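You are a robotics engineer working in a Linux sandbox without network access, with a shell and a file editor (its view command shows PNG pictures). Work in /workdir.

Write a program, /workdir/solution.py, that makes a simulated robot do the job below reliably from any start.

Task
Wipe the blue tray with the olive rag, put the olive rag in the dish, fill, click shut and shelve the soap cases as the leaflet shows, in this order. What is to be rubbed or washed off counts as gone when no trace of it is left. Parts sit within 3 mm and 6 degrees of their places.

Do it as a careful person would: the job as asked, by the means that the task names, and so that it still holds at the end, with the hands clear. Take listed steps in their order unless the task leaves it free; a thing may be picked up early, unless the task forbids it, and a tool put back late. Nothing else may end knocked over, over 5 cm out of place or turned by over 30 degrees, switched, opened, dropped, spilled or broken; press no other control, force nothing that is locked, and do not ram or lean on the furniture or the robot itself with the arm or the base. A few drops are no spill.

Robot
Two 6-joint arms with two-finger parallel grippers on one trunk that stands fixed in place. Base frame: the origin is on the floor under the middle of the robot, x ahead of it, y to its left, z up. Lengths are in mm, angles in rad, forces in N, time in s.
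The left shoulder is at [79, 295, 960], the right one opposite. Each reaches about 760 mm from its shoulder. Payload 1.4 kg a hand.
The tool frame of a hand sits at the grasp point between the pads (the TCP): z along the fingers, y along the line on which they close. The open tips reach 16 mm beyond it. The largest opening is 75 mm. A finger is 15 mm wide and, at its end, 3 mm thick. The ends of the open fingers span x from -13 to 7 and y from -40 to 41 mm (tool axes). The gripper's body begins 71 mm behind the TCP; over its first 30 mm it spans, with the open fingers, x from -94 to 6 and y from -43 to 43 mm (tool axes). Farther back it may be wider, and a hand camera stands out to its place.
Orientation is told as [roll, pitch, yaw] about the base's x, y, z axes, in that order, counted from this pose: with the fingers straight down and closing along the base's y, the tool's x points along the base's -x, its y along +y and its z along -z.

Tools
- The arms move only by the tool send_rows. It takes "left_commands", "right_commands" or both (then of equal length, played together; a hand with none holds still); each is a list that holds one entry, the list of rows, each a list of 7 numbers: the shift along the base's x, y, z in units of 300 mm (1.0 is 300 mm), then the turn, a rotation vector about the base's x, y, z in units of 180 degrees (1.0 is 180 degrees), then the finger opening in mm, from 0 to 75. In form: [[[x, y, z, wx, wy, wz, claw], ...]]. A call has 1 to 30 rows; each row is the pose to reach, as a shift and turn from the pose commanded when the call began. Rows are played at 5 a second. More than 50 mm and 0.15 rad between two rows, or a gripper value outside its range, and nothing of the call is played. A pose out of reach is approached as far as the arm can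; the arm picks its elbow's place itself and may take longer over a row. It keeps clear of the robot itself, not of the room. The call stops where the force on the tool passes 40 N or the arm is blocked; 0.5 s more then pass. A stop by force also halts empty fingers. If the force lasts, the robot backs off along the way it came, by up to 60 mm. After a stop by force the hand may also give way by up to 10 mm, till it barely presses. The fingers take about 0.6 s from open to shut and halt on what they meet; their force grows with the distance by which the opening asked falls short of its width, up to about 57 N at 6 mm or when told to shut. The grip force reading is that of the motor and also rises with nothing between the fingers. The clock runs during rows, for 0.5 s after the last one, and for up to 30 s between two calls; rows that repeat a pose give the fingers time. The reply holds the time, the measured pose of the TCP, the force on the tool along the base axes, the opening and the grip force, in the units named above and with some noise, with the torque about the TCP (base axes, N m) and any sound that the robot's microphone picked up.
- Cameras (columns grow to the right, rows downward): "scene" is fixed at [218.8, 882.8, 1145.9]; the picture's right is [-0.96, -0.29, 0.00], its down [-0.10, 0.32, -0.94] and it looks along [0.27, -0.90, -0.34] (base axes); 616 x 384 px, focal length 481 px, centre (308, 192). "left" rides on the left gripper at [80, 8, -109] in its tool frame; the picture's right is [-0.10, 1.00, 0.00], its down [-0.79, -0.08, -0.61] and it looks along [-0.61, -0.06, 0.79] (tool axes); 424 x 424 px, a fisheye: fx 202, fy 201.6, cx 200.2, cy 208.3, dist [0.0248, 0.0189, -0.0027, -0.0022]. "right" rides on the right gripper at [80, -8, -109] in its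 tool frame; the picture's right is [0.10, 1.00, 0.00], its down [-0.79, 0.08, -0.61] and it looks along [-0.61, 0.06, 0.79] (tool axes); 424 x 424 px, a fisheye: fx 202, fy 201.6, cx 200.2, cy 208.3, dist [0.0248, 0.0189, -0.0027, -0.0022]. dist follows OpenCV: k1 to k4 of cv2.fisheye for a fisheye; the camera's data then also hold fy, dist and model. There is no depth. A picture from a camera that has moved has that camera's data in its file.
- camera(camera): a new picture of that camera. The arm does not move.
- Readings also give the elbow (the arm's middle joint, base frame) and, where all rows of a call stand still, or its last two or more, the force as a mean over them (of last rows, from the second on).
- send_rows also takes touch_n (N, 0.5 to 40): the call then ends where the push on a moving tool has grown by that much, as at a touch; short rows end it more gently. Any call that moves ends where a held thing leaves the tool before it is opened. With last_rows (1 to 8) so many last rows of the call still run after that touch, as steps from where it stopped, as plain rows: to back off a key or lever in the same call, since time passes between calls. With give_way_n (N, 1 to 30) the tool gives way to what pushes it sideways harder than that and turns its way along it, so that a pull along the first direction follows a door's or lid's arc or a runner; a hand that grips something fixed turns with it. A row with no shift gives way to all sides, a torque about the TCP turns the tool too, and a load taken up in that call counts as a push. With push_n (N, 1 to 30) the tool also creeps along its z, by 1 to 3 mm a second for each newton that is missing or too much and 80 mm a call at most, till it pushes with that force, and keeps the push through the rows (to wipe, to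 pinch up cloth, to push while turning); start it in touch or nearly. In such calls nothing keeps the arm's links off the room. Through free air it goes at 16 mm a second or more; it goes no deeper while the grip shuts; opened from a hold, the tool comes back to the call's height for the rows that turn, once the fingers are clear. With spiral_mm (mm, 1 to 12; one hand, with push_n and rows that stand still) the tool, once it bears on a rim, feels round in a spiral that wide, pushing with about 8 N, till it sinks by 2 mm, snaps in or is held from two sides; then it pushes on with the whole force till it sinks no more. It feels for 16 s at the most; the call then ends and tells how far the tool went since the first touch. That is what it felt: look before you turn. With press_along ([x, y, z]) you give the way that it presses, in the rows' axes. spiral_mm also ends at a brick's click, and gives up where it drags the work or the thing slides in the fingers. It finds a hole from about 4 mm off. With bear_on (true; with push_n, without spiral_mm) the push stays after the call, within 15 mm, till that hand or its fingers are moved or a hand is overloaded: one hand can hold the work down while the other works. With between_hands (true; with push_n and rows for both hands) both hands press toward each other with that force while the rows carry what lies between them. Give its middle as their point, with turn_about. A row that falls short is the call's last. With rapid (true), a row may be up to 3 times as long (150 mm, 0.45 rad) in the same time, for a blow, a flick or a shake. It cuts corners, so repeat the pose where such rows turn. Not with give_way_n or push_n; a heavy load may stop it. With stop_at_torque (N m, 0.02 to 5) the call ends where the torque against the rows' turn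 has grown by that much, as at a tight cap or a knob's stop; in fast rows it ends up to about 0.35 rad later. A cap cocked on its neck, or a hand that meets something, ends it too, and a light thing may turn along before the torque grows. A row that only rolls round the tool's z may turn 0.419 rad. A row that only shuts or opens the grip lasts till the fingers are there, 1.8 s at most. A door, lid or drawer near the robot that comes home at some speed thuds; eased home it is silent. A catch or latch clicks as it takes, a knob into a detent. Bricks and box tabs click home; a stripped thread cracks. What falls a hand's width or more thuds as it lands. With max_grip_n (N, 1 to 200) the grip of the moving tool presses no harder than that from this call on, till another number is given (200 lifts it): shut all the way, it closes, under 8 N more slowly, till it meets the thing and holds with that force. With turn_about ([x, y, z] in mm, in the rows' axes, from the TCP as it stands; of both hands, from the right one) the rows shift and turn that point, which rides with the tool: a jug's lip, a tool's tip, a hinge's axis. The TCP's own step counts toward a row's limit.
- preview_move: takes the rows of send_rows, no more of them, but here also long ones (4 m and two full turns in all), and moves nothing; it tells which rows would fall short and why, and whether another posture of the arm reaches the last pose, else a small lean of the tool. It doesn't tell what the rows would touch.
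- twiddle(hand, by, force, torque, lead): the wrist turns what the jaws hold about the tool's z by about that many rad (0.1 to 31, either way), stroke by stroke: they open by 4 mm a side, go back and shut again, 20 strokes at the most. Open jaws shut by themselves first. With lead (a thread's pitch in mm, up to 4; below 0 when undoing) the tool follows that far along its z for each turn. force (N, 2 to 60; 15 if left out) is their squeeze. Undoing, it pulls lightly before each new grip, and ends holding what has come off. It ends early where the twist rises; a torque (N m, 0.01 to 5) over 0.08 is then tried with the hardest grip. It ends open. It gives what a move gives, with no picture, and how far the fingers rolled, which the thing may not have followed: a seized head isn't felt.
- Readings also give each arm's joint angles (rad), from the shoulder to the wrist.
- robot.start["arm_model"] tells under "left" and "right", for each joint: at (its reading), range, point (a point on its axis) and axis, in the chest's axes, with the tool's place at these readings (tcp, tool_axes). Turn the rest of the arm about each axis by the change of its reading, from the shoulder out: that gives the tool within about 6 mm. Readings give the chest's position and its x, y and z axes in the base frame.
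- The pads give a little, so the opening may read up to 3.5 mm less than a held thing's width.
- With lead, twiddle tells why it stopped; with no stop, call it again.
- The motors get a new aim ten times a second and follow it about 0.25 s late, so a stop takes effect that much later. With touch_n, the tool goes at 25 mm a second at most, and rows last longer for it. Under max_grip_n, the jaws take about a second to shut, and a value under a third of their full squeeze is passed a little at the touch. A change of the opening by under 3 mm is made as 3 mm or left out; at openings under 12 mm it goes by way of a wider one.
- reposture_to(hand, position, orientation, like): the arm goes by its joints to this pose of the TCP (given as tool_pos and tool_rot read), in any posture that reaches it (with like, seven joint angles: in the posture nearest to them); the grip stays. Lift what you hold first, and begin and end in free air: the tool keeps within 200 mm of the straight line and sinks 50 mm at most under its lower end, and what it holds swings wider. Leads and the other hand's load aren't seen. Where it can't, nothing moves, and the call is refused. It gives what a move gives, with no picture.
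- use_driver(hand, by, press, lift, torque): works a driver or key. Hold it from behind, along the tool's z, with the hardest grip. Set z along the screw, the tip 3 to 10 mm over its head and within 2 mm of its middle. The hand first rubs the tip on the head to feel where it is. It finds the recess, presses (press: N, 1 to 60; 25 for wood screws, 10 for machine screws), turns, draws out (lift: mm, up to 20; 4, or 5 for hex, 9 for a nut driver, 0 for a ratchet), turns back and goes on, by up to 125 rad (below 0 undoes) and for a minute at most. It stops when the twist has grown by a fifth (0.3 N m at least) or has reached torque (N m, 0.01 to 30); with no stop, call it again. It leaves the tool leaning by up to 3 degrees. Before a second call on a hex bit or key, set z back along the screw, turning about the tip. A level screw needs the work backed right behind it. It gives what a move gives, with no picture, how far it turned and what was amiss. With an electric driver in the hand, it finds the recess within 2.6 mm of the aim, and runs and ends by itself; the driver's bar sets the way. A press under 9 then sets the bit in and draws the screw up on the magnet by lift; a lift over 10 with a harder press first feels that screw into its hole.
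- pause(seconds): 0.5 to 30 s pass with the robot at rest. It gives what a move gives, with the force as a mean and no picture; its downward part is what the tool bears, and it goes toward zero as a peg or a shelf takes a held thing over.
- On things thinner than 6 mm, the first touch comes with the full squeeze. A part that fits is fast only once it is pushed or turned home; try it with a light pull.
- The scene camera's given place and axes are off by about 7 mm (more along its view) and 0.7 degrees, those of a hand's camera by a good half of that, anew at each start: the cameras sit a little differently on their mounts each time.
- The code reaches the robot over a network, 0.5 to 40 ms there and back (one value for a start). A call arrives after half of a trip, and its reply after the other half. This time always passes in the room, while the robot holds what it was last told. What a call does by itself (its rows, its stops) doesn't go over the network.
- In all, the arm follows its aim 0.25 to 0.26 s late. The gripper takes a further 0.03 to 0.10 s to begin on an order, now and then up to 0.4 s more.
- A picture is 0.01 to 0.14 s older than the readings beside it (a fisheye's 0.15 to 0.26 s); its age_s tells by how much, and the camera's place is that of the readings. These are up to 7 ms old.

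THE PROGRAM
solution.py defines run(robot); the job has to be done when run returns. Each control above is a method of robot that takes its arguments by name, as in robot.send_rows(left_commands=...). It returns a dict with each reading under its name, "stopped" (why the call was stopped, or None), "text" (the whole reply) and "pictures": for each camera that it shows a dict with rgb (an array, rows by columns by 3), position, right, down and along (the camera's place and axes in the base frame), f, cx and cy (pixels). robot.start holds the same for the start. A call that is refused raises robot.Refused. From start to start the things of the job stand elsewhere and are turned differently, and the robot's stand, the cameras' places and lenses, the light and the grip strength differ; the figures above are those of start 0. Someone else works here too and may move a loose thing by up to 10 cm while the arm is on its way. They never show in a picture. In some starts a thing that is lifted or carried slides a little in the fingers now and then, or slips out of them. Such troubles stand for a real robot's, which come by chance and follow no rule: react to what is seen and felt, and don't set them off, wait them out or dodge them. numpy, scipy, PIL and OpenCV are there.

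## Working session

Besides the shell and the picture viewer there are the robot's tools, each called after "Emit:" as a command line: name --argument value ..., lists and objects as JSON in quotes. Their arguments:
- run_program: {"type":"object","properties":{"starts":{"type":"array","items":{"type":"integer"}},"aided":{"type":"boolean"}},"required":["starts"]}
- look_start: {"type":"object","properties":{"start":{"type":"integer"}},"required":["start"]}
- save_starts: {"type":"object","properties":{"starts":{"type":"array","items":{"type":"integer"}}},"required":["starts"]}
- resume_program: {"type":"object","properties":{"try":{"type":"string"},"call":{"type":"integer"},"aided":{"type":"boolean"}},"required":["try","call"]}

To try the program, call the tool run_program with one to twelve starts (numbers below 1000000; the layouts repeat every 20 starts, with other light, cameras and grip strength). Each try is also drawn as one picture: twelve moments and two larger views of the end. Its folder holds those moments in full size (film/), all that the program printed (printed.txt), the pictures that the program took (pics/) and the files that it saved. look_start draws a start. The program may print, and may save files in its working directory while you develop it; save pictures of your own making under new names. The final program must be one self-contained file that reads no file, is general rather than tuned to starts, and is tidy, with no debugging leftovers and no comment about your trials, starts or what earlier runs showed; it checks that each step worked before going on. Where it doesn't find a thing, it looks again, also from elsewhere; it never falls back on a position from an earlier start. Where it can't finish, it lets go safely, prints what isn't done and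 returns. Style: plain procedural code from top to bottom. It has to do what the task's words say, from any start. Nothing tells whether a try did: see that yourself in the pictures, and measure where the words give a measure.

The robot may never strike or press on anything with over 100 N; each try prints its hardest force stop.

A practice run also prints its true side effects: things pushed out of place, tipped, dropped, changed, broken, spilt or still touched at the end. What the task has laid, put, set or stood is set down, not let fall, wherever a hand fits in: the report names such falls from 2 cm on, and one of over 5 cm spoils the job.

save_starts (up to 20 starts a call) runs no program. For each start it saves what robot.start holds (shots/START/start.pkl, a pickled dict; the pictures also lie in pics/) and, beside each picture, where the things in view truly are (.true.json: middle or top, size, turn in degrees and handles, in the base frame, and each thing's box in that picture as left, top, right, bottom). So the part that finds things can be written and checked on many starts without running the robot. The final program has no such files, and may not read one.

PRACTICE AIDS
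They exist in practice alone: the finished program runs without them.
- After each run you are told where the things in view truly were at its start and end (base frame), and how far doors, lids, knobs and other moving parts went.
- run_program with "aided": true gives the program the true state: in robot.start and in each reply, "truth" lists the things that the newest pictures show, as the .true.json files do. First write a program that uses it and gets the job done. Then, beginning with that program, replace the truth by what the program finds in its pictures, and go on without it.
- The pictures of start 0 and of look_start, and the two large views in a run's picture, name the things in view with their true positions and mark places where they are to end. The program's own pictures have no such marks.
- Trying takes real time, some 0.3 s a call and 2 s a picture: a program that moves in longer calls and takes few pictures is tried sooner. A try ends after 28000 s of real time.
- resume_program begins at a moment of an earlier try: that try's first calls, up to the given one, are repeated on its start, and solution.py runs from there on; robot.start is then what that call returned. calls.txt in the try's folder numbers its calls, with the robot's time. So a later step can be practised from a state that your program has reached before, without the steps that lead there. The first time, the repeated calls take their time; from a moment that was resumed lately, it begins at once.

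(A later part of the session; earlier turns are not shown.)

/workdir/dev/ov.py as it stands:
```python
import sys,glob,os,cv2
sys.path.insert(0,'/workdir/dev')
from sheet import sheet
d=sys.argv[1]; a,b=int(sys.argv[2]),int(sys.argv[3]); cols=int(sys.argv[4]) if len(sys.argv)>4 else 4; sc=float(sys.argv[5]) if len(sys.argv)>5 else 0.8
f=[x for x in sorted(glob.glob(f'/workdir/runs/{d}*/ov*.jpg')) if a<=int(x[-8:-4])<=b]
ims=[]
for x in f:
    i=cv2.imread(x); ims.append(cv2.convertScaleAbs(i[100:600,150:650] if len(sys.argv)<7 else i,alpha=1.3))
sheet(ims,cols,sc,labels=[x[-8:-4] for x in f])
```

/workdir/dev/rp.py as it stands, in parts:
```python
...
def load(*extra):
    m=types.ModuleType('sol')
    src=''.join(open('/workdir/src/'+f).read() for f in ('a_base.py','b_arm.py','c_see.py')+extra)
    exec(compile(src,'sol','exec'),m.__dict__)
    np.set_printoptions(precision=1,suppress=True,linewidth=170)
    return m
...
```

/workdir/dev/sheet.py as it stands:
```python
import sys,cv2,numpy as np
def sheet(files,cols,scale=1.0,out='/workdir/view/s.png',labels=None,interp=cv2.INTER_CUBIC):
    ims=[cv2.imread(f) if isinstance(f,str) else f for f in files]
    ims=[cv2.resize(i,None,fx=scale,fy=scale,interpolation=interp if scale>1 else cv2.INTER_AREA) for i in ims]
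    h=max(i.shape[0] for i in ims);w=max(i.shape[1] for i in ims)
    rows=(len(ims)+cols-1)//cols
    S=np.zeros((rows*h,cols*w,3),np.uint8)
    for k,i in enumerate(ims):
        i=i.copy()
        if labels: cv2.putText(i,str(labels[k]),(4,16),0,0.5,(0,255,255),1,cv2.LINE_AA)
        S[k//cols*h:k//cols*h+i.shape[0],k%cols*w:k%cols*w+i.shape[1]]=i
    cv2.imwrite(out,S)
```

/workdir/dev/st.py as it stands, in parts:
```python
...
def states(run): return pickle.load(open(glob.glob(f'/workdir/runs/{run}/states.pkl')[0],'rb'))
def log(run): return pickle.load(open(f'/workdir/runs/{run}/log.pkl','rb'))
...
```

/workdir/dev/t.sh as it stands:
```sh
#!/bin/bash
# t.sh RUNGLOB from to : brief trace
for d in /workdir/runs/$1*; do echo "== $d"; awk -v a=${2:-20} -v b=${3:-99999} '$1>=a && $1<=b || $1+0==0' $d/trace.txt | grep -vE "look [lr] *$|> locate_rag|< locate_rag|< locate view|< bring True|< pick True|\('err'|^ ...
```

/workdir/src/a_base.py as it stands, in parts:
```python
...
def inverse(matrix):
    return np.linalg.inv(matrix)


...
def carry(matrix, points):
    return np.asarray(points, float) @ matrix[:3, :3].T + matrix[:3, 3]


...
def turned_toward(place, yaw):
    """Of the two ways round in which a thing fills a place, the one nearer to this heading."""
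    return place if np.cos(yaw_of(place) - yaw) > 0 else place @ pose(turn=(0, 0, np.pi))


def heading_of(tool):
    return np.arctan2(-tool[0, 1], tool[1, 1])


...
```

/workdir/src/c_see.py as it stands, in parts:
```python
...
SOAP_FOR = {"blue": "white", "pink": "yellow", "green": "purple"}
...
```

View /workdir/view/s.png

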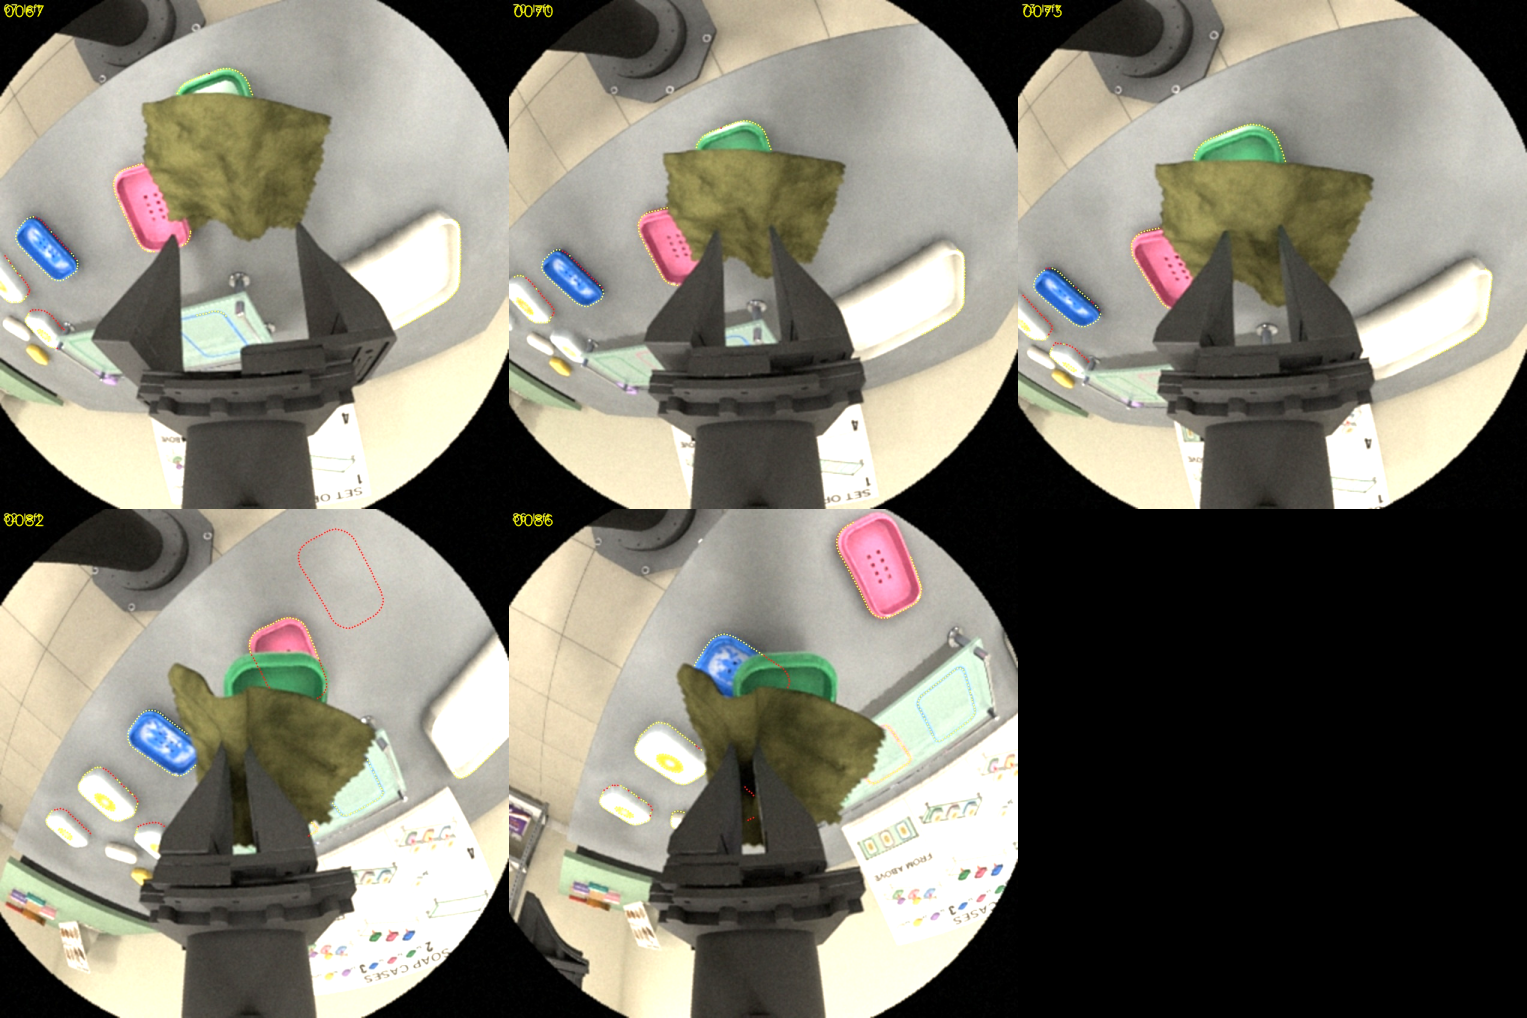

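```bash
cd /workdir; python3 dev/ov.py 022_start26 519 570 4 0.55 1; dev/t.sh 022_start26 519 640 | cut -c1-220 | head -60; for s in 31 39; do dev/t.sh 022_start$s 0 1100 | grep -E "CHAOS|> pick|REPLY|> click|drag|free_spot|_offset [0-9]|put_aside|> press |< lid_gap" | cut -c1-120 | sed 's/  */ /g' | tr '\n' ';' | cut -c1-4200; echo; done
```

```text
== /workdir/runs/022_start26
 519 look r lid1:1.00 LOST pink tray 
 519 > press_home lid 1 [right tilt 10 x -2 cost 0 head -37>-40] blue tray
 519 > bring lid 1 [right tilt 10 x -2 cost 0 head -37>-40] blue tray
 523 look r lid1:1.00 lid3:0.66 LOST pink tray 
 524 CHAOS drop lid lid 1 [375.5 -97.5 779.3 -0.1 0.2 -40.1]
 533 < bring False
 533 > locate lid 1
 536 look r white:0.45 lid1:0.77 LOST pink tray JUMP lid 1:[19.9 6.2 0. -0. 0. -5.3]
 536 > stage blue tray
 536 > fill blue 2.30
 536 > soap_offset blue tray
 536 > locate blue tray
 539 look r lid1:0.71 green:0.78 LOST white soap,pink tray 
 539 < soap_offset inf
 539 TRUE soap in tray [3.6 2. ] 753.0 1.0 seen [-0.9 0.2]
 539 > locate white soap
 542 look r LOST white soap,pink tray JUMP lid 1:[-3. -6.6 12.5 -0.1 6.9 3.4]
 547 look l lid2:0.58 LOST pink tray JUMP white soap:[ 139.2 -222.1 17.8 -4.6 23.3 -60.6]
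 552 look r LOST pink tray 
 555 look r JUMP pink tray:[-3.8 -5.4 0. -0. 0. -3.5]
 561 look r LOST white soap 
 564 look r white:0.64 JUMP white soap:[-499.7 242.5 -177. 10.4 -22. 12.9]
 564 > move_to_free_spot white soap 
 564 > best_spot white soap 
 564 < best_spot [ 385. -224. 740. 0. 0. 0.] inf
 564 > drag white soap
 568 look l LOST white soap 
 568 > locate white soap
 571 look l LOST white soap 
 575 look r LOST white soap 
 579 look l LOST white soap 
 582 look l LOST white soap 
 585 look l LOST white soap 
 588 look l LOST white soap 
 591 look l LOST white soap 
 594 look l LOST white soap 
 597 look l LOST white soap 
 600 look l LOST white soap 
 603 look l LOST white soap 
 606 look l LOST white soap 
 610 look r LOST white soap 
 613 look r JUMP white soap:[-119.1 -97.1 -9.4 -3.9 15.3 154. ]
 613 > move_to_free_spot white soap 
 613 > best_spot white soap 
 613 < best_spot [449. 238. 740. 0. 0. -45.] inf
 613 > drag white soap
 617 look l LOST white soap 
 617 > locate white soap
 620 look l LOST white soap 
 625 look r LOST white soap 
 630 look l LOST white soap 
 633 look l LOST white soap 
 636 look l JUMP white soap:[-482.2 -27.6 -43.8 40.2 11.6 -70.2]
 636 > move_to_free_spot white soap 
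 636 > best_spot white soap 
 636 < best_spot [ 513. -364. 740. 0. 0. 30.] 0.00
 636 > pick white soap [right tilt 10 x -2 cost 0 head -5>30]
 640 look r LOST white soap 
 75 CHAOS drop rag None [ 464. 36.7 859.9 -176. 8.5 172.2]; 146 > pick white soap [right tilt 20 x -3 cost 10 head 16>-10]; 194 < soap_offset 0.65; 194 > pick pink tray [left tilt 10 x -2 cost 0 head -3>-30]; 225 > pick yellow soap [right tilt 10 x -2 cost 0 head 0>-30]; 262 < soap_offset 1.04; 262 > pick green tray [left tilt 10 x -2 cost 0 head 28>60]; 281 CHAOS drop tray green tray [392.6 125.1 774.9 0.4 0.2 51.3]; 292 > pick purple soap [right tilt 20 x -3 cost 10 head -3>52]; 307 CHAOS drop soap purple soap [ 599.5 -266.1 743.9 0. 1.4 -2.9]; 319 > pick purple soap [right tilt 20 x -3 cost 10 head -1>52]; 367 < soap_offset 2.66; 367 > pick purple soap [left tilt 10 x -2 cost 0 head 52>53]; 405 < soap_offset 1.38; 405 > click_shut blue; 408 < soap_offset 0.75; 408 > pick lid 1 [right tilt 15 x -3 cost 10 head -8>-10]; 445 REPLY send_rows None ['heard: snap'] [-1.7, -0.5, -0.9] [2.7, 2.0, -0.3]; 452 < lid_gap 1.15; 452 > press lid 1; 459 > click_shut pink; 462 < soap_offset 1.27; 462 > pick lid 2 [right tilt 10 x -2 cost 0 head 3>-30]; 481 CHAOS drop lid lid 2 [375.3 -41.8 779. -0.1 0.2 -29.9]; 493 > move_to_free_spot lid 2 ; 493 > drag lid 2; 506 > move_to_free_spot lid 2 ; 506 > pick lid 2 [right tilt 10 x -2 cost 0 head -33>45]; 544 > move_to_free_spot lid 2 ; 544 > pick lid 2 [right tilt 10 x -2 cost 0 head -33>-60]; 584 < soap_offset 3.78; 584 > pick yellow soap [right tilt 10 x -2 cost 0 head -37>-36]; 619 < soap_offset 1.29; 619 > pick lid 3 [right tilt 10 x -2 cost 0 head -13>-37]; 638 CHAOS drop lid lid 3 [ 435.7 -157.8 781.6 -0.3 0.2 -36.5]; 653 < soap_offset 1.81; 653 > pick lid 3 [right tilt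 10 x -2 cost 0 head -36>-37]; 700 < lid_gap 1.26; 700 > press lid 3; 704 REPLY send_rows None ['heard: snap'] [-0.1, 0.2, 0.1] [1.5, -0.2, 13.6]; 711 > click_shut green; 716 < soap_offset 1.29; 716 > pick lid 2 [right tilt 20 x -3 cost 10 head -60>53]; 733 CHAOS drop lid lid 2 [ 476.4 -420.8 777.9 -0.4 -0. -60.1]; 749 < soap_offset 1.36; 749 > pick lid 2 [right tilt 20 x -3 cost 10 head -78>52]; 792 < lid_gap 1.80; 792 > press lid 2; 796 REPLY send_rows None ['heard: snap'] [-0.2, -0.3, -0.4] [0.9, 0.7, 13.8]; 803 < shelf_offset 156.49; 803 > pick blue tray [left tilt 30 x -5 cost 38 head -9>-2]; 847 < shelf_offset 1.15; 847 < shelf_offset 172.62; 847 > pick pink tray [right tilt 40 x -6 cost 50 head -37>-2]; 906 < shelf_offset 0.57; 906 < shelf_offset 317.35; 906 > pick green tray [right tilt 30 x -5 cost 36 head 53>-2]; 973 < shelf_offset 1.74; 973 > pick green tray [right tilt 30 x -5 cost 52 head -2>-2];1043 < shelf_offset 1.26;1051 < shelf_offset 1.14;1056 < shelf_offset 0.55;1059 < shelf_offset 1.29;

 86 CHAOS drop rag None [ 513.3 434.7 880.3 179.8 12.4 -167.1]; 125 > pick white soap [right tilt 10 x -2 cost 0 head 38>12]; 165 < soap_offset 4.92; 165 > pick white soap [left tilt 10 x -2 cost 0 head 6>12]; 211 < soap_offset 1.70; 211 > pick yellow soap [right tilt 25 x -4 cost 15 head 28>12]; 250 < soap_offset 3.35; 250 > pick yellow soap [left tilt 10 x -2 cost 0 head 11>12]; 286 < soap_offset 0.95; 286 > pick green tray [left tilt 10 x -2 cost 0 head 27>15]; 317 > pick purple soap [right tilt 30 x -5 cost 20 head 7>15]; 360 < soap_offset 2.83; 360 > pick purple soap [left tilt 10 x -2 cost 0 head 18>15]; 376 CHAOS drop soap purple soap [378.5 56.5 763.5 0.9 1.7 18.4]; 390 < soap_offset 6.34; 390 > pick purple soap [left tilt 10 x -2 cost 0 head 28>15]; 428 < soap_offset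 1.82; 428 > click_shut blue; 433 < soap_offset 1.84; 433 > pick lid 1 [right tilt 10 x -2 cost 0 head -17>13]; 467 < lid_gap 1.86; 467 > press lid 1; 472 REPLY send_rows None ['heard: snap'] [-1.3, -0.4, -1.3] [0.1, 0.1, 17.5]; 479 > click_shut pink; 484 < soap_offset 0.89; 484 > pick lid 2 [right tilt 25 x -4 cost 15 head -0>11]; 504 CHAOS drop lid lid 2 [410.6 49.9 794.2 -0.2 0. 10.7]; 517 > move_to_free_spot lid 2 ; 517 > pick lid 2 [right tilt 10 x -2 cost 22 head 28>-15]; 557 < soap_offset 0.97; 557 > pick lid 2 [left tilt 25 x -4 cost 16 head -17>12]; 597 < lid_gap 1.74; 597 > press lid 2; 601 REPLY send_rows None ['heard: snap'] [0.7, 0.3, 13.7] [-1.7, 0.2, -0.6]; 609 > click_shut green; 612 < soap_offset 1.31; 612 > pick lid 3 [right tilt 10 x -2 cost 0 head -12>19]; 654 < lid_gap 1.15; 654 > press lid 3; 658 REPLY send_rows None ['heard: snap'] [0.0, 0.0, -1.4] [-0.8, -0.2, 13.0]; 665 < shelf_offset 223.12; 665 > pick blue tray [left tilt 20 x -3 cost 37 head 13>1]; 686 CHAOS drop case blue tray [448. 26.4 793.9 0.9 0.8 9.3]; 697 < shelf_offset 166.65; 697 > pick blue tray [left tilt 20 x -3 cost 28 head 10>1]; 714 CHAOS drop case blue tray [536.3 88.1 805.2 0.6 0.7 3.4]; 728 < shelf_offset 47.28; 728 > pick blue tray [left tilt 20 x -3 cost 44 head 3>1]; 768 < shelf_offset 0.77; 768 < shelf_offset 218.14; 768 > move_to_free_spot pink tray ; 768 > drag pink tray; 782 < shelf_offset 223.80; 782 > pick pink tray [left tilt 35 x -6 cost 66 head 12>1]; 823 < shelf_offset 0.34; 823 < shelf_offset 254.47; 823 > pick green tray [right tilt 25 x -4 cost 31 head 25>1]; 840 CHAOS drop case green tray [373.2 58.9 814.2 -0.6 1.5 24.4]; 852 < shelf_offset 251.22; 852 > pick green tray [right tilt 25 x -4 cost 31 head 16>1]; 871 REPLY send_rows stopped in row 7 (right hand):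 the held thing left the tool; the commanded pose is now the measured; 882 < shelf_offset 163.07; 882 > pick green tray [right tilt 25 x -4 cost 31 head 7>1]; 936 < shelf_offset 1.79; 944 < shelf_offset 0.75; 947 < shelf_offset 0.30; 951 < shelf_offset 1.78;
```

View /workdir/view/s.png

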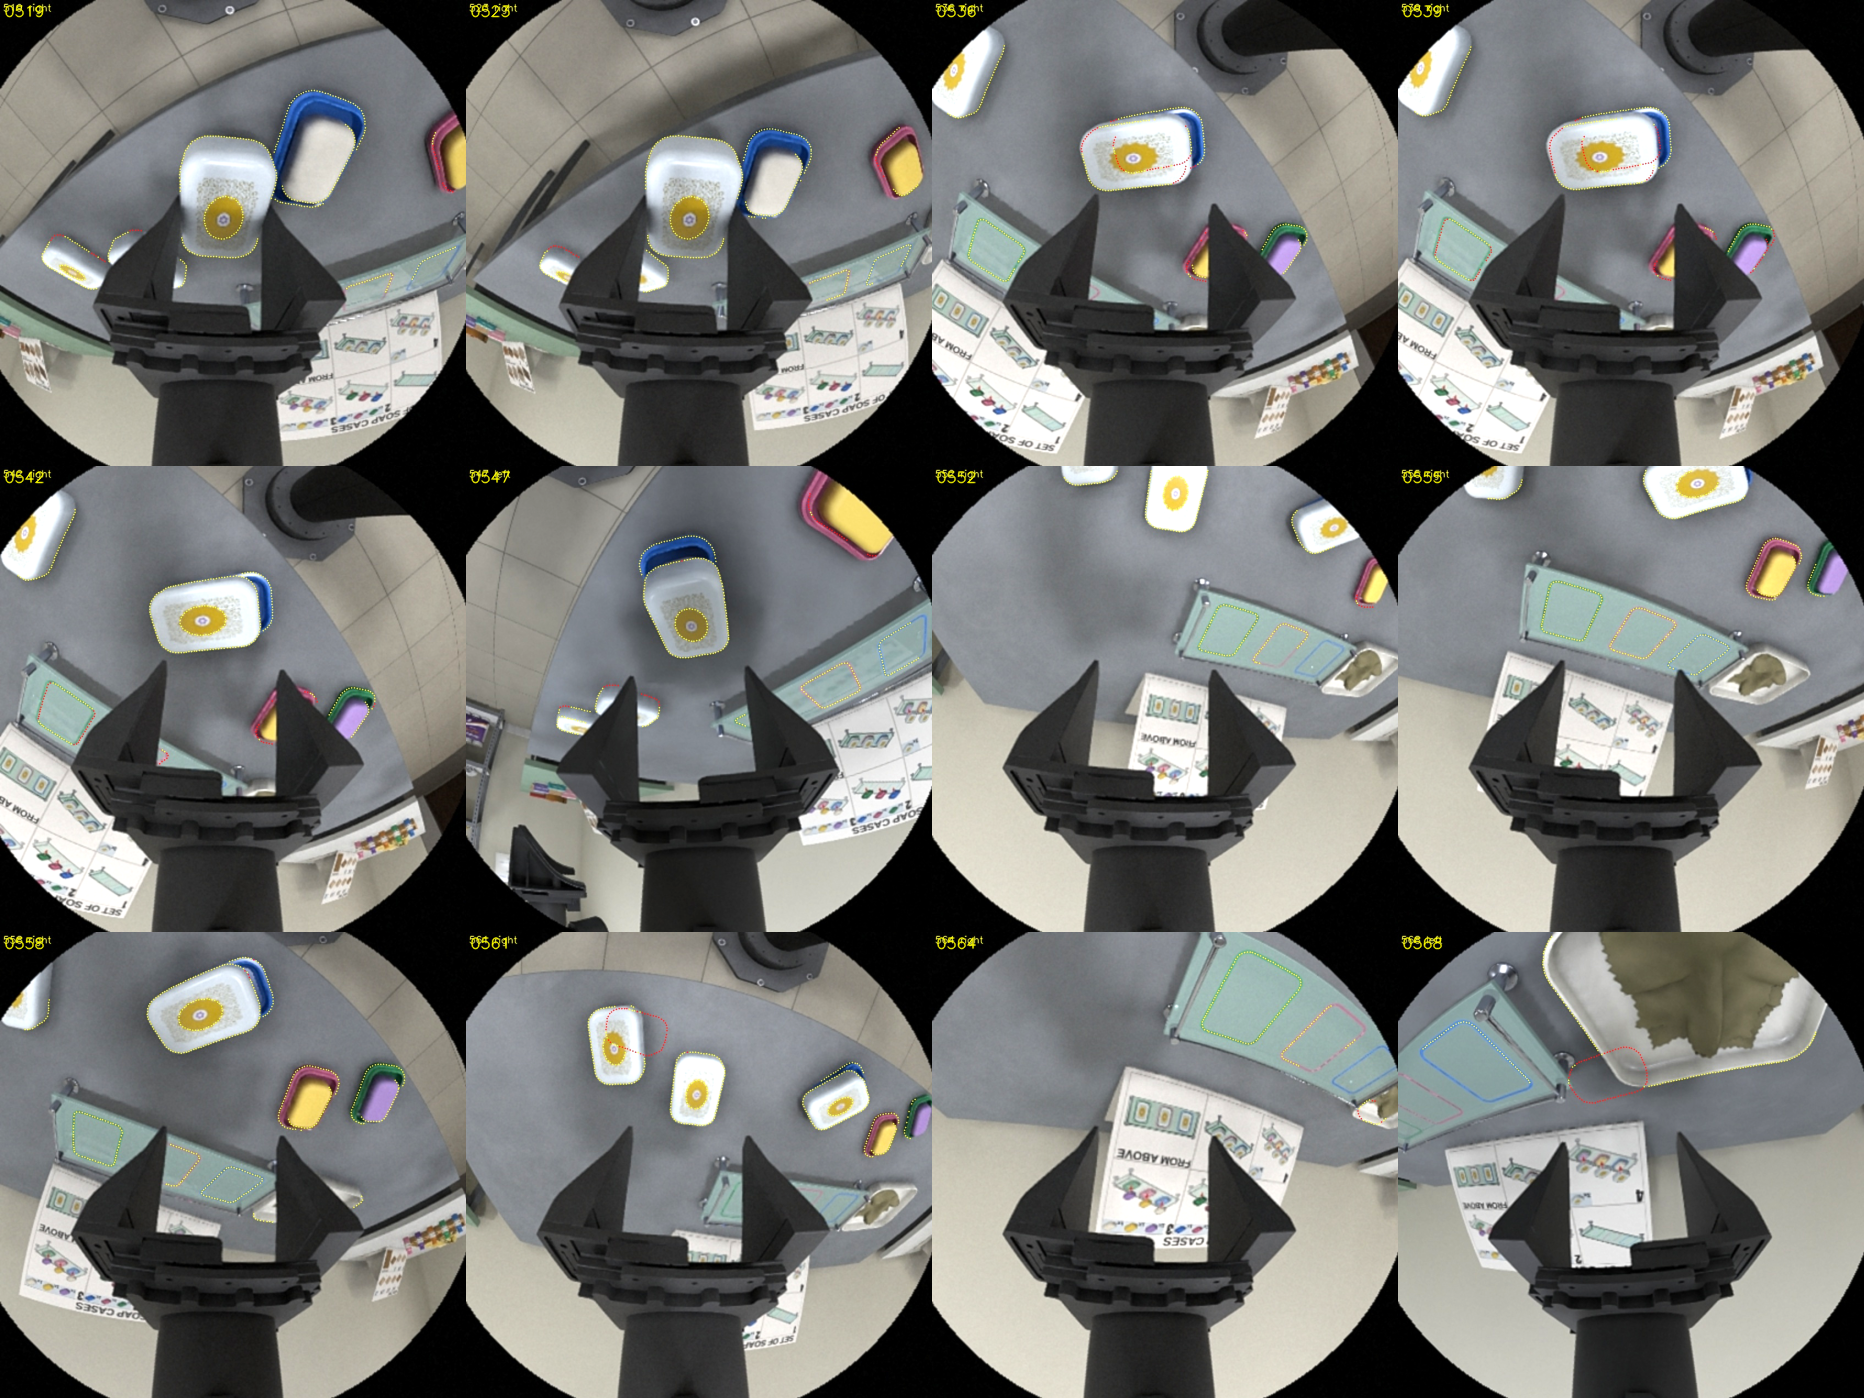

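```bash
cd /workdir/dev; cat why.py | head -30; python3 why.py 022_start26 "lid 1" 536 | cut -c1-170 | head -40; cat spb.py; python3 spb.py drop ../runs/022_start39 ../runs/022_start31 ../runs/022_start26 | cut -c1-220
```

```text
"""why.py RUN thing calls : what find() makes of each guess"""
from st import *
m=rp.load('d_plan.py')
run,name=sys.argv[1:3]; L=log(run); S={s[0]:s for s in states(run)}
_f=m.find
def find(view,thing,least):
    if thing.name==name:
        saved,was=m.snapshot(),thing.pose
        print(' least',round(least,2),'blobs',[(round(b[0]),round(b[1]),round(np.degrees(b[2]))) for b in m.blobs(view,thing.parts[0].colour,thing.kind)])
        for g,sp in m.guesses_for(view,thing)[:12]:
            m.assume(thing,g,sp,thing.hand); sh=m.fit(view,[thing]).get(name,0)
            print('  ',rp.show(g),'->',rp.show(thing.pose),round(sh,2),m.stands_out(view,thing)); m.restore(saved); thing.pose=was
    return _f(view,thing,least)
m.find=find
for n in sys.argv[3:]:
    print(n); v=restore(m,L,S[int(n)]); m.update(v); print({k:round(x,2) for k,x in v.shares.items() if k==name})
536
 least 0.6 blobs [(403, -97, -90), (459, 42, 45)]
   [384.9 -87.3 740.    0.    0.  -40.1] -> [392.1 -84.5 740.   -0.    0.  -42.9] 0.51 True
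   [403. -97. 740.   0.   0. -90.] -> [407.1 -96.5 740.   -0.    0.  -93.7] 0.27 True
   [403. -97. 740.   0.   0. -67.] -> [405.1 -95.6 740.    0.   -0.  -53.6] 0.48 True
   [ 403.  -97.  740.    0.    0. -113.] -> [ 390.4 -100.1  740.     0.    -0.  -111.4] 0.11 True
   [403. -97. 740.   0.   0.   0.] -> [ 396.4 -103.7  740.     0.     0.    -4.8] 0.19 False
   [403. -97. 740.   0.   0. -45.] -> [404.3 -95.6 740.    0.    0.  -45.6] 0.76 True
   [ 403.  -97.  740.    0.    0. -135.] -> [ 393.5 -106.3  740.     0.     0.  -136.3] 0.21 False
   [403. -97. 740.   0.   0. -22.] -> [ 401.1 -101.7  740.    -0.    -0.   -28.6] 0.34 True
   [ 403.  -97.  740.    0.    0. -158.] -> [ 401.2 -103.8  740.     0.    -0.  -164.9] 0.18 True
   [459.  42. 740.   0.   0.  45.] -> [450.5  51.  740.   -0.    0.   48.7] 0.22 False
   [459.  42. 740.   0.   0.  68.] -> [450.1  45.5 740.   -0.   -0.   65.5] 0.14 False
   [459.  42. 740.   0.   0.  22.] -> [449.6  57.7 740.   -0.    0.   18.6] 0.59 False
{'lid 1': np.float64(0.77)}
"""soap picks and releases"""
from st import *
import re
m=rp.load('d_plan.py','e_handle.py','f_job.py')
np.set_printoptions(precision=1,suppress=True,sign=' ')
def read(L,h,i):
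    while h+'_tool_pos' not in L[i][2] or L[i][0]=='camera': i-=1
    r=L[i][2]; R=m.pose(r[h+'_tool_pos'])@m.pose(turn=(0,np.pi,0)); R[:3,:3]=m.Rotation.from_euler('xyz',r[h+'_tool_rot']).as_matrix()@R[:3,:3]; return R
for run in sys.argv[2:]:
    run=run.split('/')[-1]; L=log(run); S=states(run); idx=np.array([s[0] for s in S])
    for i,(n,k,r) in enumerate(L):
        if sys.argv[1]=='pick' and n=='send_rows' and k.get('max_grip_n')==8:
            s=S[np.searchsorted(idx,i)-1]; h=s[1]; at=lambda j:s[3]@m.inverse(read(L,h,s[0]))@read(L,h,j)
            nm=min((x for x in s[4] if 'soap' in x),key=lambda x:np.linalg.norm(s[4][x][0][:2,3]-at(i)[:2,3]))
            P=m.inverse(m.turned_toward(s[4][nm][0],m.heading_of(at(i))))
            print(run[-2:],i,h[0],nm[:3],'tips',m.carry(P@at(i-1),m.FINGERTIPS)[0],m.carry(P@at(i),m.FINGERTIPS)[0],'roll',round(np.degrees(at(i)[2,1]),1),'gap',r[h+'_finger_gap'],r[h+'_finger_force'],L[i+1][2][h+'_finger_gap'],'SLIP' if L[i+1][2]['stopped'] else '')
    if sys.argv[1]=='drop':
      for a,b,c in zip(S,S[1:],S[2:]):
        for nm,(T,h,k) in a[4].items():
            if k=='soap' and h and nm in b[4] and not b[4][nm][1] and b[4][nm][0][2,3]>741 and T[2,3]<760:
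                tn={v:k for k,v in m.SOAP_FOR.items()}[nm.split()[0]]+' tray'
                P=lambda s:m.inverse(m.turned_toward(s[4][tn][0],m.heading_of(a[3])))
                at=lambda j:(P(a)@a[3]@m.inverse(read(L,h,a[0]))@read(L,h,j)@m.inverse(a[3])@T)
                tr=lambda nme:[np.array(x['centre']) for x in L[a[0]][2].get('truth',[]) if x['name']==nme]
                q,w=tr(nm.replace(' soap',' guest soap')),tr(tn)
                print(run[-2:],a[0],h[0],nm[:3],f'{np.degrees(np.pi-m.tilt_of(a[3])):.0f}','held',rp.show(at(a[0]))[[0,1,2,4]],'true',(P(a)[:3,:3]@(q[0]-w[0]))-[0,0,2] if q and w else '','open',at(a[0]+3)[:3,3]-at(a[0])[:3,3],'end',(P(c)@c[4][nm][0])[:2,3] if nm in c[4] else '')
39 156 r whi 11 held [ 0.6 -0.3  9.4 -2. ] true [  2.2   0.5  10. ] open [ 0.   0.2 -0.1] end [ 4.7 -1.4]
39 200 l whi 10 held [-0.2  0.3  3.4 -1. ] true [ 1.9 -0.4  3. ] open [ 0.4  0.1  0.1] end [ 1.7  0.2]
39 239 r yel 25 held [-0.  -0.6 10.  -0.3] true [-0.2 -1.  11. ] open [-1.3 -1.9 -1.4] end [-1.6 -2.9]
39 277 l yel 10 held [ 0.2 -0.7  2.9 -0.9] true [ 1.  -0.2  4. ] open [-0.7 -0.7  0. ] end [ 0.8 -0.6]
39 349 r pur 30 held [-0.7 -0.  10.6  0.3] true [ 0. -0. 11.] open [-0.2 -1.  -0.2] end [-2.6 -1.2]
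39 419 l pur 10 held [-0.3  0.6  5.9 -0.6] true [ 1.9 -0.6  6. ] open [-0.1 -0.1  0. ] end [ 1.2 -1.4]
31 183 r whi 21 held [ 0.6 -0.6  9.1 -0.7] true [ 1.2 -0.8  9. ] open [ 0.1  0.3  1.6] end [-0.3  0.6]
31 253 r yel 10 held [ 0.1 -0.6  7.6 -0.6] true [ 1.4 -0.4  8. ] open [ 0.3 -0.2  0.2] end [ 0.8 -0.7]
31 356 r pur 20 held [-0.3  0.9  8.7 -0.2] true [ 0.2  1.4  9. ] open [-0.8  0.1 -0.4] end [-0.6  2.6]
31 396 l pur 10 held [-0.3 -0.2  4.7  0.3] true [ 1.4 -0.2  5. ] open [-0.7  0.   0. ] end [ 1.3  0.5]
31 610 r yel 10 held [-0.2 -0.7  4.5 -0.8] true [ 1.4 -0.2  5. ] open [ 0.  -0.6 -1. ] end [ 1.1 -0.6]
26 193 r whi 20 held [-0.6  0.3  7.6 -1.1] true [ 2.2  0.6  8. ] open [-0.9  0.7  0.2] end [ 1.3  1.2]
26 304 r yel 15 held [-0.6  0.  12.1 -0.9] true [  1.3   0.6  13. ] open [-1.   0.4 -0.7] end [ 0.8 -0.1]
26 413 r pur 35 held [ 0.1  0.5  9.7 -0.6] true [  0.   0.  10.] open [-0.1  0.3 -0. ] end [-2.4  0.6]
26 454 l pur 10 held [-0.1  0.8  6.5  0.6] true [ 2.2 -0.1  6. ] open [-0.1  0.2  0.1] end [ 1.8 -0.1]
```

```bash
cd /workdir/dev; sed -i 's/\[:12\]//' why.py; python3 why.py 022_start26 "lid 1" 536 | cut -c1-120 | tail -23; python3 spb.py drop ../runs/021_* ../runs/022_* ../runs/020_* ../runs/019_* > /tmp/drop.txt; python3 - <<'E'
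import re,numpy as np
A=[]
for l in open('/tmp/drop.txt'):
    g=re.findall(r'\[([^\]]*)\]',l)
    if len(g)<4: continue
    v=[np.array(x.split(),float) for x in g]; t=float(l.split()[4])
    A.append((t,l.split()[2]=='l',*v[0][:3],*v[1][:2],*v[2][:2],*v[3]))
A=np.array(A); np.set_printoptions(precision=2,suppress=True)
for lo,hi in ((0,12),(12,17),(17,22),(22,27),(27,32),(32,60)):
    for low in (0,1):
        B=A[(A[:,0]>=lo)&(A[:,0]<hi)&((A[:,4]<7)==low)]
        if len(B): print(lo,hi,'low' if low else 'high',len(B),'true-held',np.median(B[:,5:7]-B[:,2:4],0),'open',np.median(B[:,7:9],0),'end-held',np.median(B[:,9:11]-B[:,2:4],0),np.std(B[:,9:11]-B[:,2:4],0))
E
```

```text
   [459.  42. 740.   0.   0. -23.] -> [461.8  48.5 740.   -0.    0.  -23.9] 0.08 False
   [400. -98. 748.   0.   0. -90.] -> [399.3 -97.4 753.    3.4  -8.2 -90.8] 0.32 True
   [400. -98. 748.   0.   0. -65.] -> [398.8 -97.9 748.5  -2.1   1.2 -50.7] 0.59 True
   [ 400.  -98.  748.    0.    0. -115.] -> [ 393.   -95.4  744.2  -12.5  -18.7 -113.7] 0.18 True
   [400.  -98.  748.   22.9   0.  -90. ] -> [400.2 -97.2 754.1   9.3  -9.6 -91. ] 0.33 True
   [400.  -98.  748.  -22.9   0.  -90. ] -> [390.8 -97.8 746.8 -33.6  -4.6 -91.5] 0.22 False
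   [400.  -98.  748.    0.   20.1 -90. ] -> [405.3 -92.9 747.7   3.4  10.1 -88.4] 0.26 True
   [400.  -98.  748.    0.  -20.1 -90. ] -> [401.9 -95.9 752.2   9.8  -8.2 -84.9] 0.32 True
   [ 395. -101.  764.    0.    0.  -90.] -> [ 393.1 -100.8  760.9   -3.4  -15.3  -93.3] 0.22 True
   [ 395. -101.  764.    0.    0.  -65.] -> [393.  -98.  759.8  -5.9   6.3 -51.6] 0.48 True
   [ 395. -101.  764.    0.    0. -115.] -> [ 385.1 -100.   759.7  -17.3  -24.2 -109.4] 0.32 True
   [ 395.  -101.   764.    22.9    0.   -90. ] -> [387.2 -98.6 751.9  -1.3  -7.5 -84.1] 0.24 True
   [ 395.  -101.   764.   -22.9    0.   -90. ] -> [ 387.3 -102.7  761.   -31.    -0.1  -85.9] 0.26 True
   [ 395.  -101.   764.     0.    20.1  -90. ] -> [388.4 -99.5 765.1 -10.4  16.8 -70.6] 0.31 True
   [ 395.  -101.   764.     0.   -20.1  -90. ] -> [395.  -99.8 756.8  -3.4 -11.7 -80.9] 0.32 True
   [ 389. -103.  782.    0.    0.  -90.] -> [ 390.7 -107.2  778.9    0.4  -21.6  -91.9] 0.26 True
   [ 389. -103.  782.    0.    0.  -65.] -> [ 384.7 -109.4  778.6  -20.3   -2.7  -60.7] 0.37 True
   [ 389. -103.  782.    0.    0. -115.] -> [ 384.1 -105.9  776.   -11.   -27.5 -112.3] 0.17 True
   [ 389.  -103.   782.    22.9    0.   -90. ] -> [ 388.4 -101.3  761.7   -8.1   -6.3  -72.2] 0.26 True
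   [ 389.  -103.   782.   -22.9    0.   -90. ] -> [ 385.6 -110.6  780.   -15.7   -3.3  -93. ] 0.29 True
   [ 389.  -103.   782.     0.    20.1  -90. ] -> [ 390.9 -106.3  776.    -0.2    9.2  -88.2] 0.23 True
   [ 389.  -103.   782.     0.   -20.1  -90. ] -> [385.7 -99.3 775.7 -11.1  -5.9 -78.6] 0.31 True
{'lid 1': np.float64(0.77)}
0 12 high 18 true-held [ 1.5  -0.05] open [-0.2  0. ] end-held [ 0.95 -0.25] [1.62 0.83]
0 12 low 22 true-held [ 1.6 -0.2] open [-0.1  0. ] end-held [ 1.4  -0.05] [0.71 0.63]
12 17 high 6 true-held [1.85 0.2 ] open [-0.05  0.25] end-held [1.25 0.2 ] [1.4  0.76]
17 22 high 6 true-held [0.2 0.3] open [-0.5   0.15] end-held [-1.05  1.05] [1.12 0.82]
17 22 low 1 true-held [4.2 0.1] open [-0.5  0.2] end-held [4.7 0. ] [0. 0.]
22 27 high 10 true-held [-0.15  0.2 ] open [-0.4  -0.15] end-held [-0.9 -0.8] [0.66 1.23]
22 27 low 1 true-held [0.7 0.8] open [-0.1  0. ] end-held [0.1 0. ] [0. 0.]
27 32 high 4 true-held [0.75 0.05] open [-0.3  -0.65] end-held [-0.25  0.05] [0.8  0.74]
27 32 low 1 true-held [3.5 0.2] open [-0.1  1.1] end-held [ 5.2 -1. ] [0. 0.]
32 60 high 5 true-held [-0.4  0.2] open [-0.3  0.3] end-held [-0.4  0.2] [1.37 0.4 ]
32 60 low 1 true-held [0.3 0.6] open [-1.8  1.3] end-held [0.6 0.3] [0. 0.]
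```

```bash
cd /workdir/dev; cat > t2.py <<'E'
from st import *
m=rp.load('d_plan.py','e_handle.py','f_job.py')
np.set_printoptions(precision=1,suppress=True,sign=' ')
for run,lo,hi,col in (('022_start39',165,211,'blue'),('022_start39',390,428,'green'),('022_start26',424,463,'green'),('022_start31',225,262,'pink')):
    L=log(run); S=states(run); sn=m.SOAP_FOR[col]+' soap'; tn=col+' tray'; print(run)
    for s in S:
        if not lo<=s[0]<=hi: continue
        tr={x['name']:x for x in L[s[0]][2]['truth']}
        if tn not in tr or sn.replace(' ',' guest ') not in tr: continue
        T=m.turned_toward(s[4][tn][0],m.heading_of(s[3])); P=m.inverse(T); So=s[4][sn][0]
        a=np.array(tr[tn]['centre']); b=np.array(tr[sn.replace(' ',' guest ')]['centre'])
        print(s[0],s[4][sn][1] or '-','est rel',m.carry(P@So,(0,0,10.5))-[0,0,8],'true',P[:3,:3]@(b-a),'tray err',(P[:3,:3]@(T[:3,3]-a))[:2],'soap err',P[:3,:3]@(m.carry(So,(0,0,10.5))-b),'in tool',(m.inverse(s[3])@So)[:3,3])
E
python3 t2.py
```

```text
022_start39
165 - est rel [ 4.7 -1.4  5.1] true [ 4.9 -1.1  5. ] tray err [-2.3  1.7] soap err [-2.5  1.4  0.1] in tool [35.4 -3.4 85.1]
170 - est rel [ 4.7 -1.5  5.1] true [ 4.9 -1.1  5. ] tray err [-2.2  1.7] soap err [-2.4  1.3  0.1] in tool [ 14.4   0.6  85.4]
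173 - est rel [ 4.6 -1.5  5.1] true [ 4.9 -1.1  5. ] tray err [-2.   1.7] soap err [-2.3  1.3  0.1] in tool [  9.1   1.2  55. ]
176 - est rel [ 4.6 -1.5  5.1] true [ 4.9 -1.1  5. ] tray err [-1.8  1.8] soap err [-2.1  1.4  0.1] in tool [  4.7   1.1  31.7]
186 left est rel [ 2.2 -0.4 24.4] true [  4.1   0.1  24. ] tray err [-1.2  2.4] soap err [-3.   1.9  0.4] in tool [ 6.3 -0.3 31.2]
190 left est rel [-0.7  3.8 36.9] true [  0.9   3.9  36. ] tray err [-1.3  1.8] soap err [-2.9  1.7  0.9] in tool [ 6.  -0.2 30.9]
193 left est rel [-0.3  2.  15.8] true [  2.4   1.5  15. ] tray err [-1.3  1.6] soap err [-3.9  2.1  0.8] in tool [ 6.  -0.3 30.6]
196 left est rel [ 0.5  0.5  6.1] true [ 3.1  0.3  6. ] tray err [-1.1  1.6] soap err [-3.8  1.8  0.1] in tool [ 6.1 -0.2 30.8]
200 left est rel [-0.4  0.3  5.9] true [ 1.9 -0.4  5. ] tray err [-1.1  1.5] soap err [-3.5  2.3  0.9] in tool [ 6.1 -0.3 30.6]
206 - est rel [ 1.2  0.   5.1] true [ 1.9 -0.4  5. ] tray err [-1.9  1.6] soap err [-2.6  2.1  0.1] in tool [12.9 -1.4 79. ]
211 - est rel [ 1.7  0.2  5.1] true [ 1.9 -0.4  5. ] tray err [-2.3  1.5] soap err [-2.5  2.1  0.1] in tool [36.3 -0.8 84.3]
022_start39
390 - est rel [-6.3 -0.2  5.1] true [-6.3 -0.4  5. ] tray err [-2.2  3.5] soap err [-2.3  3.7  0.1] in tool [35.8 -3.6 86.6]
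393 - est rel [-6.2 -0.4  5.1] true [-6.3 -0.3  5. ] tray err [-2.3  3.5] soap err [-2.2  3.5  0.1] in tool [11.  -5.8 83.1]
396 - est rel [-6.1 -0.3  5.1] true [-6.3 -0.3  5. ] tray err [-2.2  3.6] soap err [-2.   3.5  0.1] in tool [ 7.  -1.1 54.8]
399 - est rel [-5.9 -0.1  5.1] true [-6.3 -0.3  5. ] tray err [-2.3  3.5] soap err [-1.8  3.7  0.1] in tool [ 2.8 -0.4 30.9]
404 left est rel [-6.9  0.5 27.5] true [-5.4 -0.6 27. ] tray err [-1.1  1.8] soap err [-2.6  2.9  0.4] in tool [ 3.3 -0.2 30.9]
408 left est rel [-1.9 -1.1 39. ] true [-0.8 -2.9 39. ] tray err [-1.5  2.2] soap err [-2.6  3.9  0. ] in tool [ 3.7 -0.3 30.9]
411 left est rel [-1.  -1.2 17.1] true [ 0.4 -2.2 17. ] tray err [-1.5  2.4] soap err [-2.9  3.4  0.1] in tool [ 3.7 -0.2 30.9]
414 left est rel [-0.4 -1.6  7.6] true [ 1.4 -2.5  7. ] tray err [-1.4  2.6] soap err [-3.1  3.4  0.6] in tool [ 3.7 -0.2 30.6]
419 left est rel [-0.4  0.6  8.4] true [ 1.9 -0.6  8. ] tray err [-1.3  2.6] soap err [-3.7  3.7  0.3] in tool [ 3.6 -0.3 30.3]
425 - est rel [ 0.9 -1.5  5.1] true [ 1.6 -1.5  5. ] tray err [-1.9  3.3] soap err [-2.5  3.3  0.1] in tool [10.5 -3.2 81.7]
428 - est rel [ 1.2 -1.4  5.1] true [ 1.6 -1.5  5. ] tray err [-2.3  3.4] soap err [-2.7  3.5  0.1] in tool [30.6 -0.7 86.7]
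022_start26
424 - est rel [-2.4  0.6  5.1] true [-2.2  0.1  5. ] tray err [-1.4  1.3] soap err [-1.6  1.7  0.1] in tool [28.9 -2.6 87.2]
427 - est rel [-2.2  0.7  5.1] true [-2.2  0.1  5. ] tray err [-1.5  1.4] soap err [-1.5  1.9  0.1] in tool [13.2 -1.  82.4]
430 - est rel [-2.1  0.7  5.1] true [-2.2  0.1  5. ] tray err [-1.5  1.4] soap err [-1.4  2.   0.1] in tool [ 7.8 -0.9 54.6]
433 - est rel [-2.2  0.7  5.1] true [-2.2  0.1  5. ] tray err [-1.4  1.5] soap err [-1.5  2.1  0.1] in tool [ 3.1 -1.4 29.5]
442 left est rel [-4.7  1.9 27.1] true [-2.6  1.5 27. ] tray err [-1.2  1.4] soap err [-3.3  1.8  0. ] in tool [ 5.3 -0.1 29.5]
446 left est rel [-0.6  2.6 41.5] true [  1.    1.7  41. ] tray err [-1.2  1.4] soap err [-2.8  2.3  0.5] in tool [  4.9   0.1  29.5]
449 left est rel [-0.3  1.5 17.1] true [  1.9   1.2  16. ] tray err [-1.2  1.5] soap err [-3.3  1.7  1.1] in tool [  5.4   0.1  29.2]
452 left est rel [ 0.1  0.7  8.8] true [ 2.2 -0.1  8. ] tray err [-1.1  1.6] soap err [-3.2  2.4  0.8] in tool [  5.5   0.1  29. ]
454 left est rel [ 0.1  0.7  9. ] true [ 2.2 -0.1  8. ] tray err [-1.1  1.6] soap err [-3.3  2.4  1. ] in tool [  5.5   0.2  28.8]
460 - est rel [ 1.7  0.1  5.1] true [ 1.4  0.4  5. ] tray err [-2.5  2.1] soap err [-2.1  1.8  0.1] in tool [11.6 -2.6 80.1]
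463 - est rel [ 1.8 -0.1  5.1] true [ 1.4  0.4  5. ] tray err [-2.5  2.1] soap err [-2.1  1.7  0.1] in tool [ 24.1   1.3  88.8]
022_start31
225 - est rel [ 308.8 -253.4    2.5] true [ 306.2 -254.2    2. ] tray err [-2.4  1.1] soap err [ 0.1  2.   0.5] in tool [-298.9 -254.4  111.8]
230 - est rel [ 308.7 -253.2    2.5] true [ 306.3 -254.1    2. ] tray err [-2.5  1.2] soap err [-0.   2.   0.5] in tool [ 11.3   1.3  81.9]
233 - est rel [ 308.6 -253.2    2.5] true [ 306.3 -254.1    2. ] tray err [-2.5  1.2] soap err [-0.1  2.1  0.5] in tool [  7.6   1.7  51. ]
236 - est rel [ 308.6 -253.4    2.5] true [ 306.3 -254.1    2. ] tray err [-2.5  1.2] soap err [-0.2  1.9  0.5] in tool [  3.5   0.6  27.7]
241 right est rel [ 306.1 -255.8   21.1] true [ 303.7 -255.6   21. ] tray err [-2.5  1.2] soap err [-0.1  1.1  0.1] in tool [  3.5   0.1  27. ]
245 right est rel [ 0.5 -2.3 43.9] true [ 1.  -1.7 44. ] tray err [-2.3  1.1] soap err [-2.8  0.5 -0.1] in tool [ 3.6 -0.  26.9]
248 right est rel [-0.5 -2.4 20. ] true [ 0.2 -2.2 20. ] tray err [-2.1  1.1] soap err [-2.7  1.  -0. ] in tool [  3.7   0.1  26.7]
251 right est rel [ 0.2 -0.5 10.1] true [ 1.4 -0.4 10. ] tray err [-1.8  1.2] soap err [-3.   1.   0.1] in tool [  3.8   0.1  26.8]
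253 right est rel [-0.  -0.5 10.1] true [ 1.4 -0.4 10. ] tray err [-1.7  1.3] soap err [-3.1  1.1  0.1] in tool [  3.9   0.2  26.7]
259 - est rel [ 0.7 -0.6  5.1] true [ 0.5 -0.9  5. ] tray err [-2.1  1.2] soap err [-1.9  1.5  0.1] in tool [ 11.6   1.8  78. ]
262 - est rel [ 0.8 -0.7  5.1] true [ 0.5 -0.9  5. ] tray err [-2.3  1.2] soap err [-2.1  1.3  0.1] in tool [32.6 -1.4 87.3]
```

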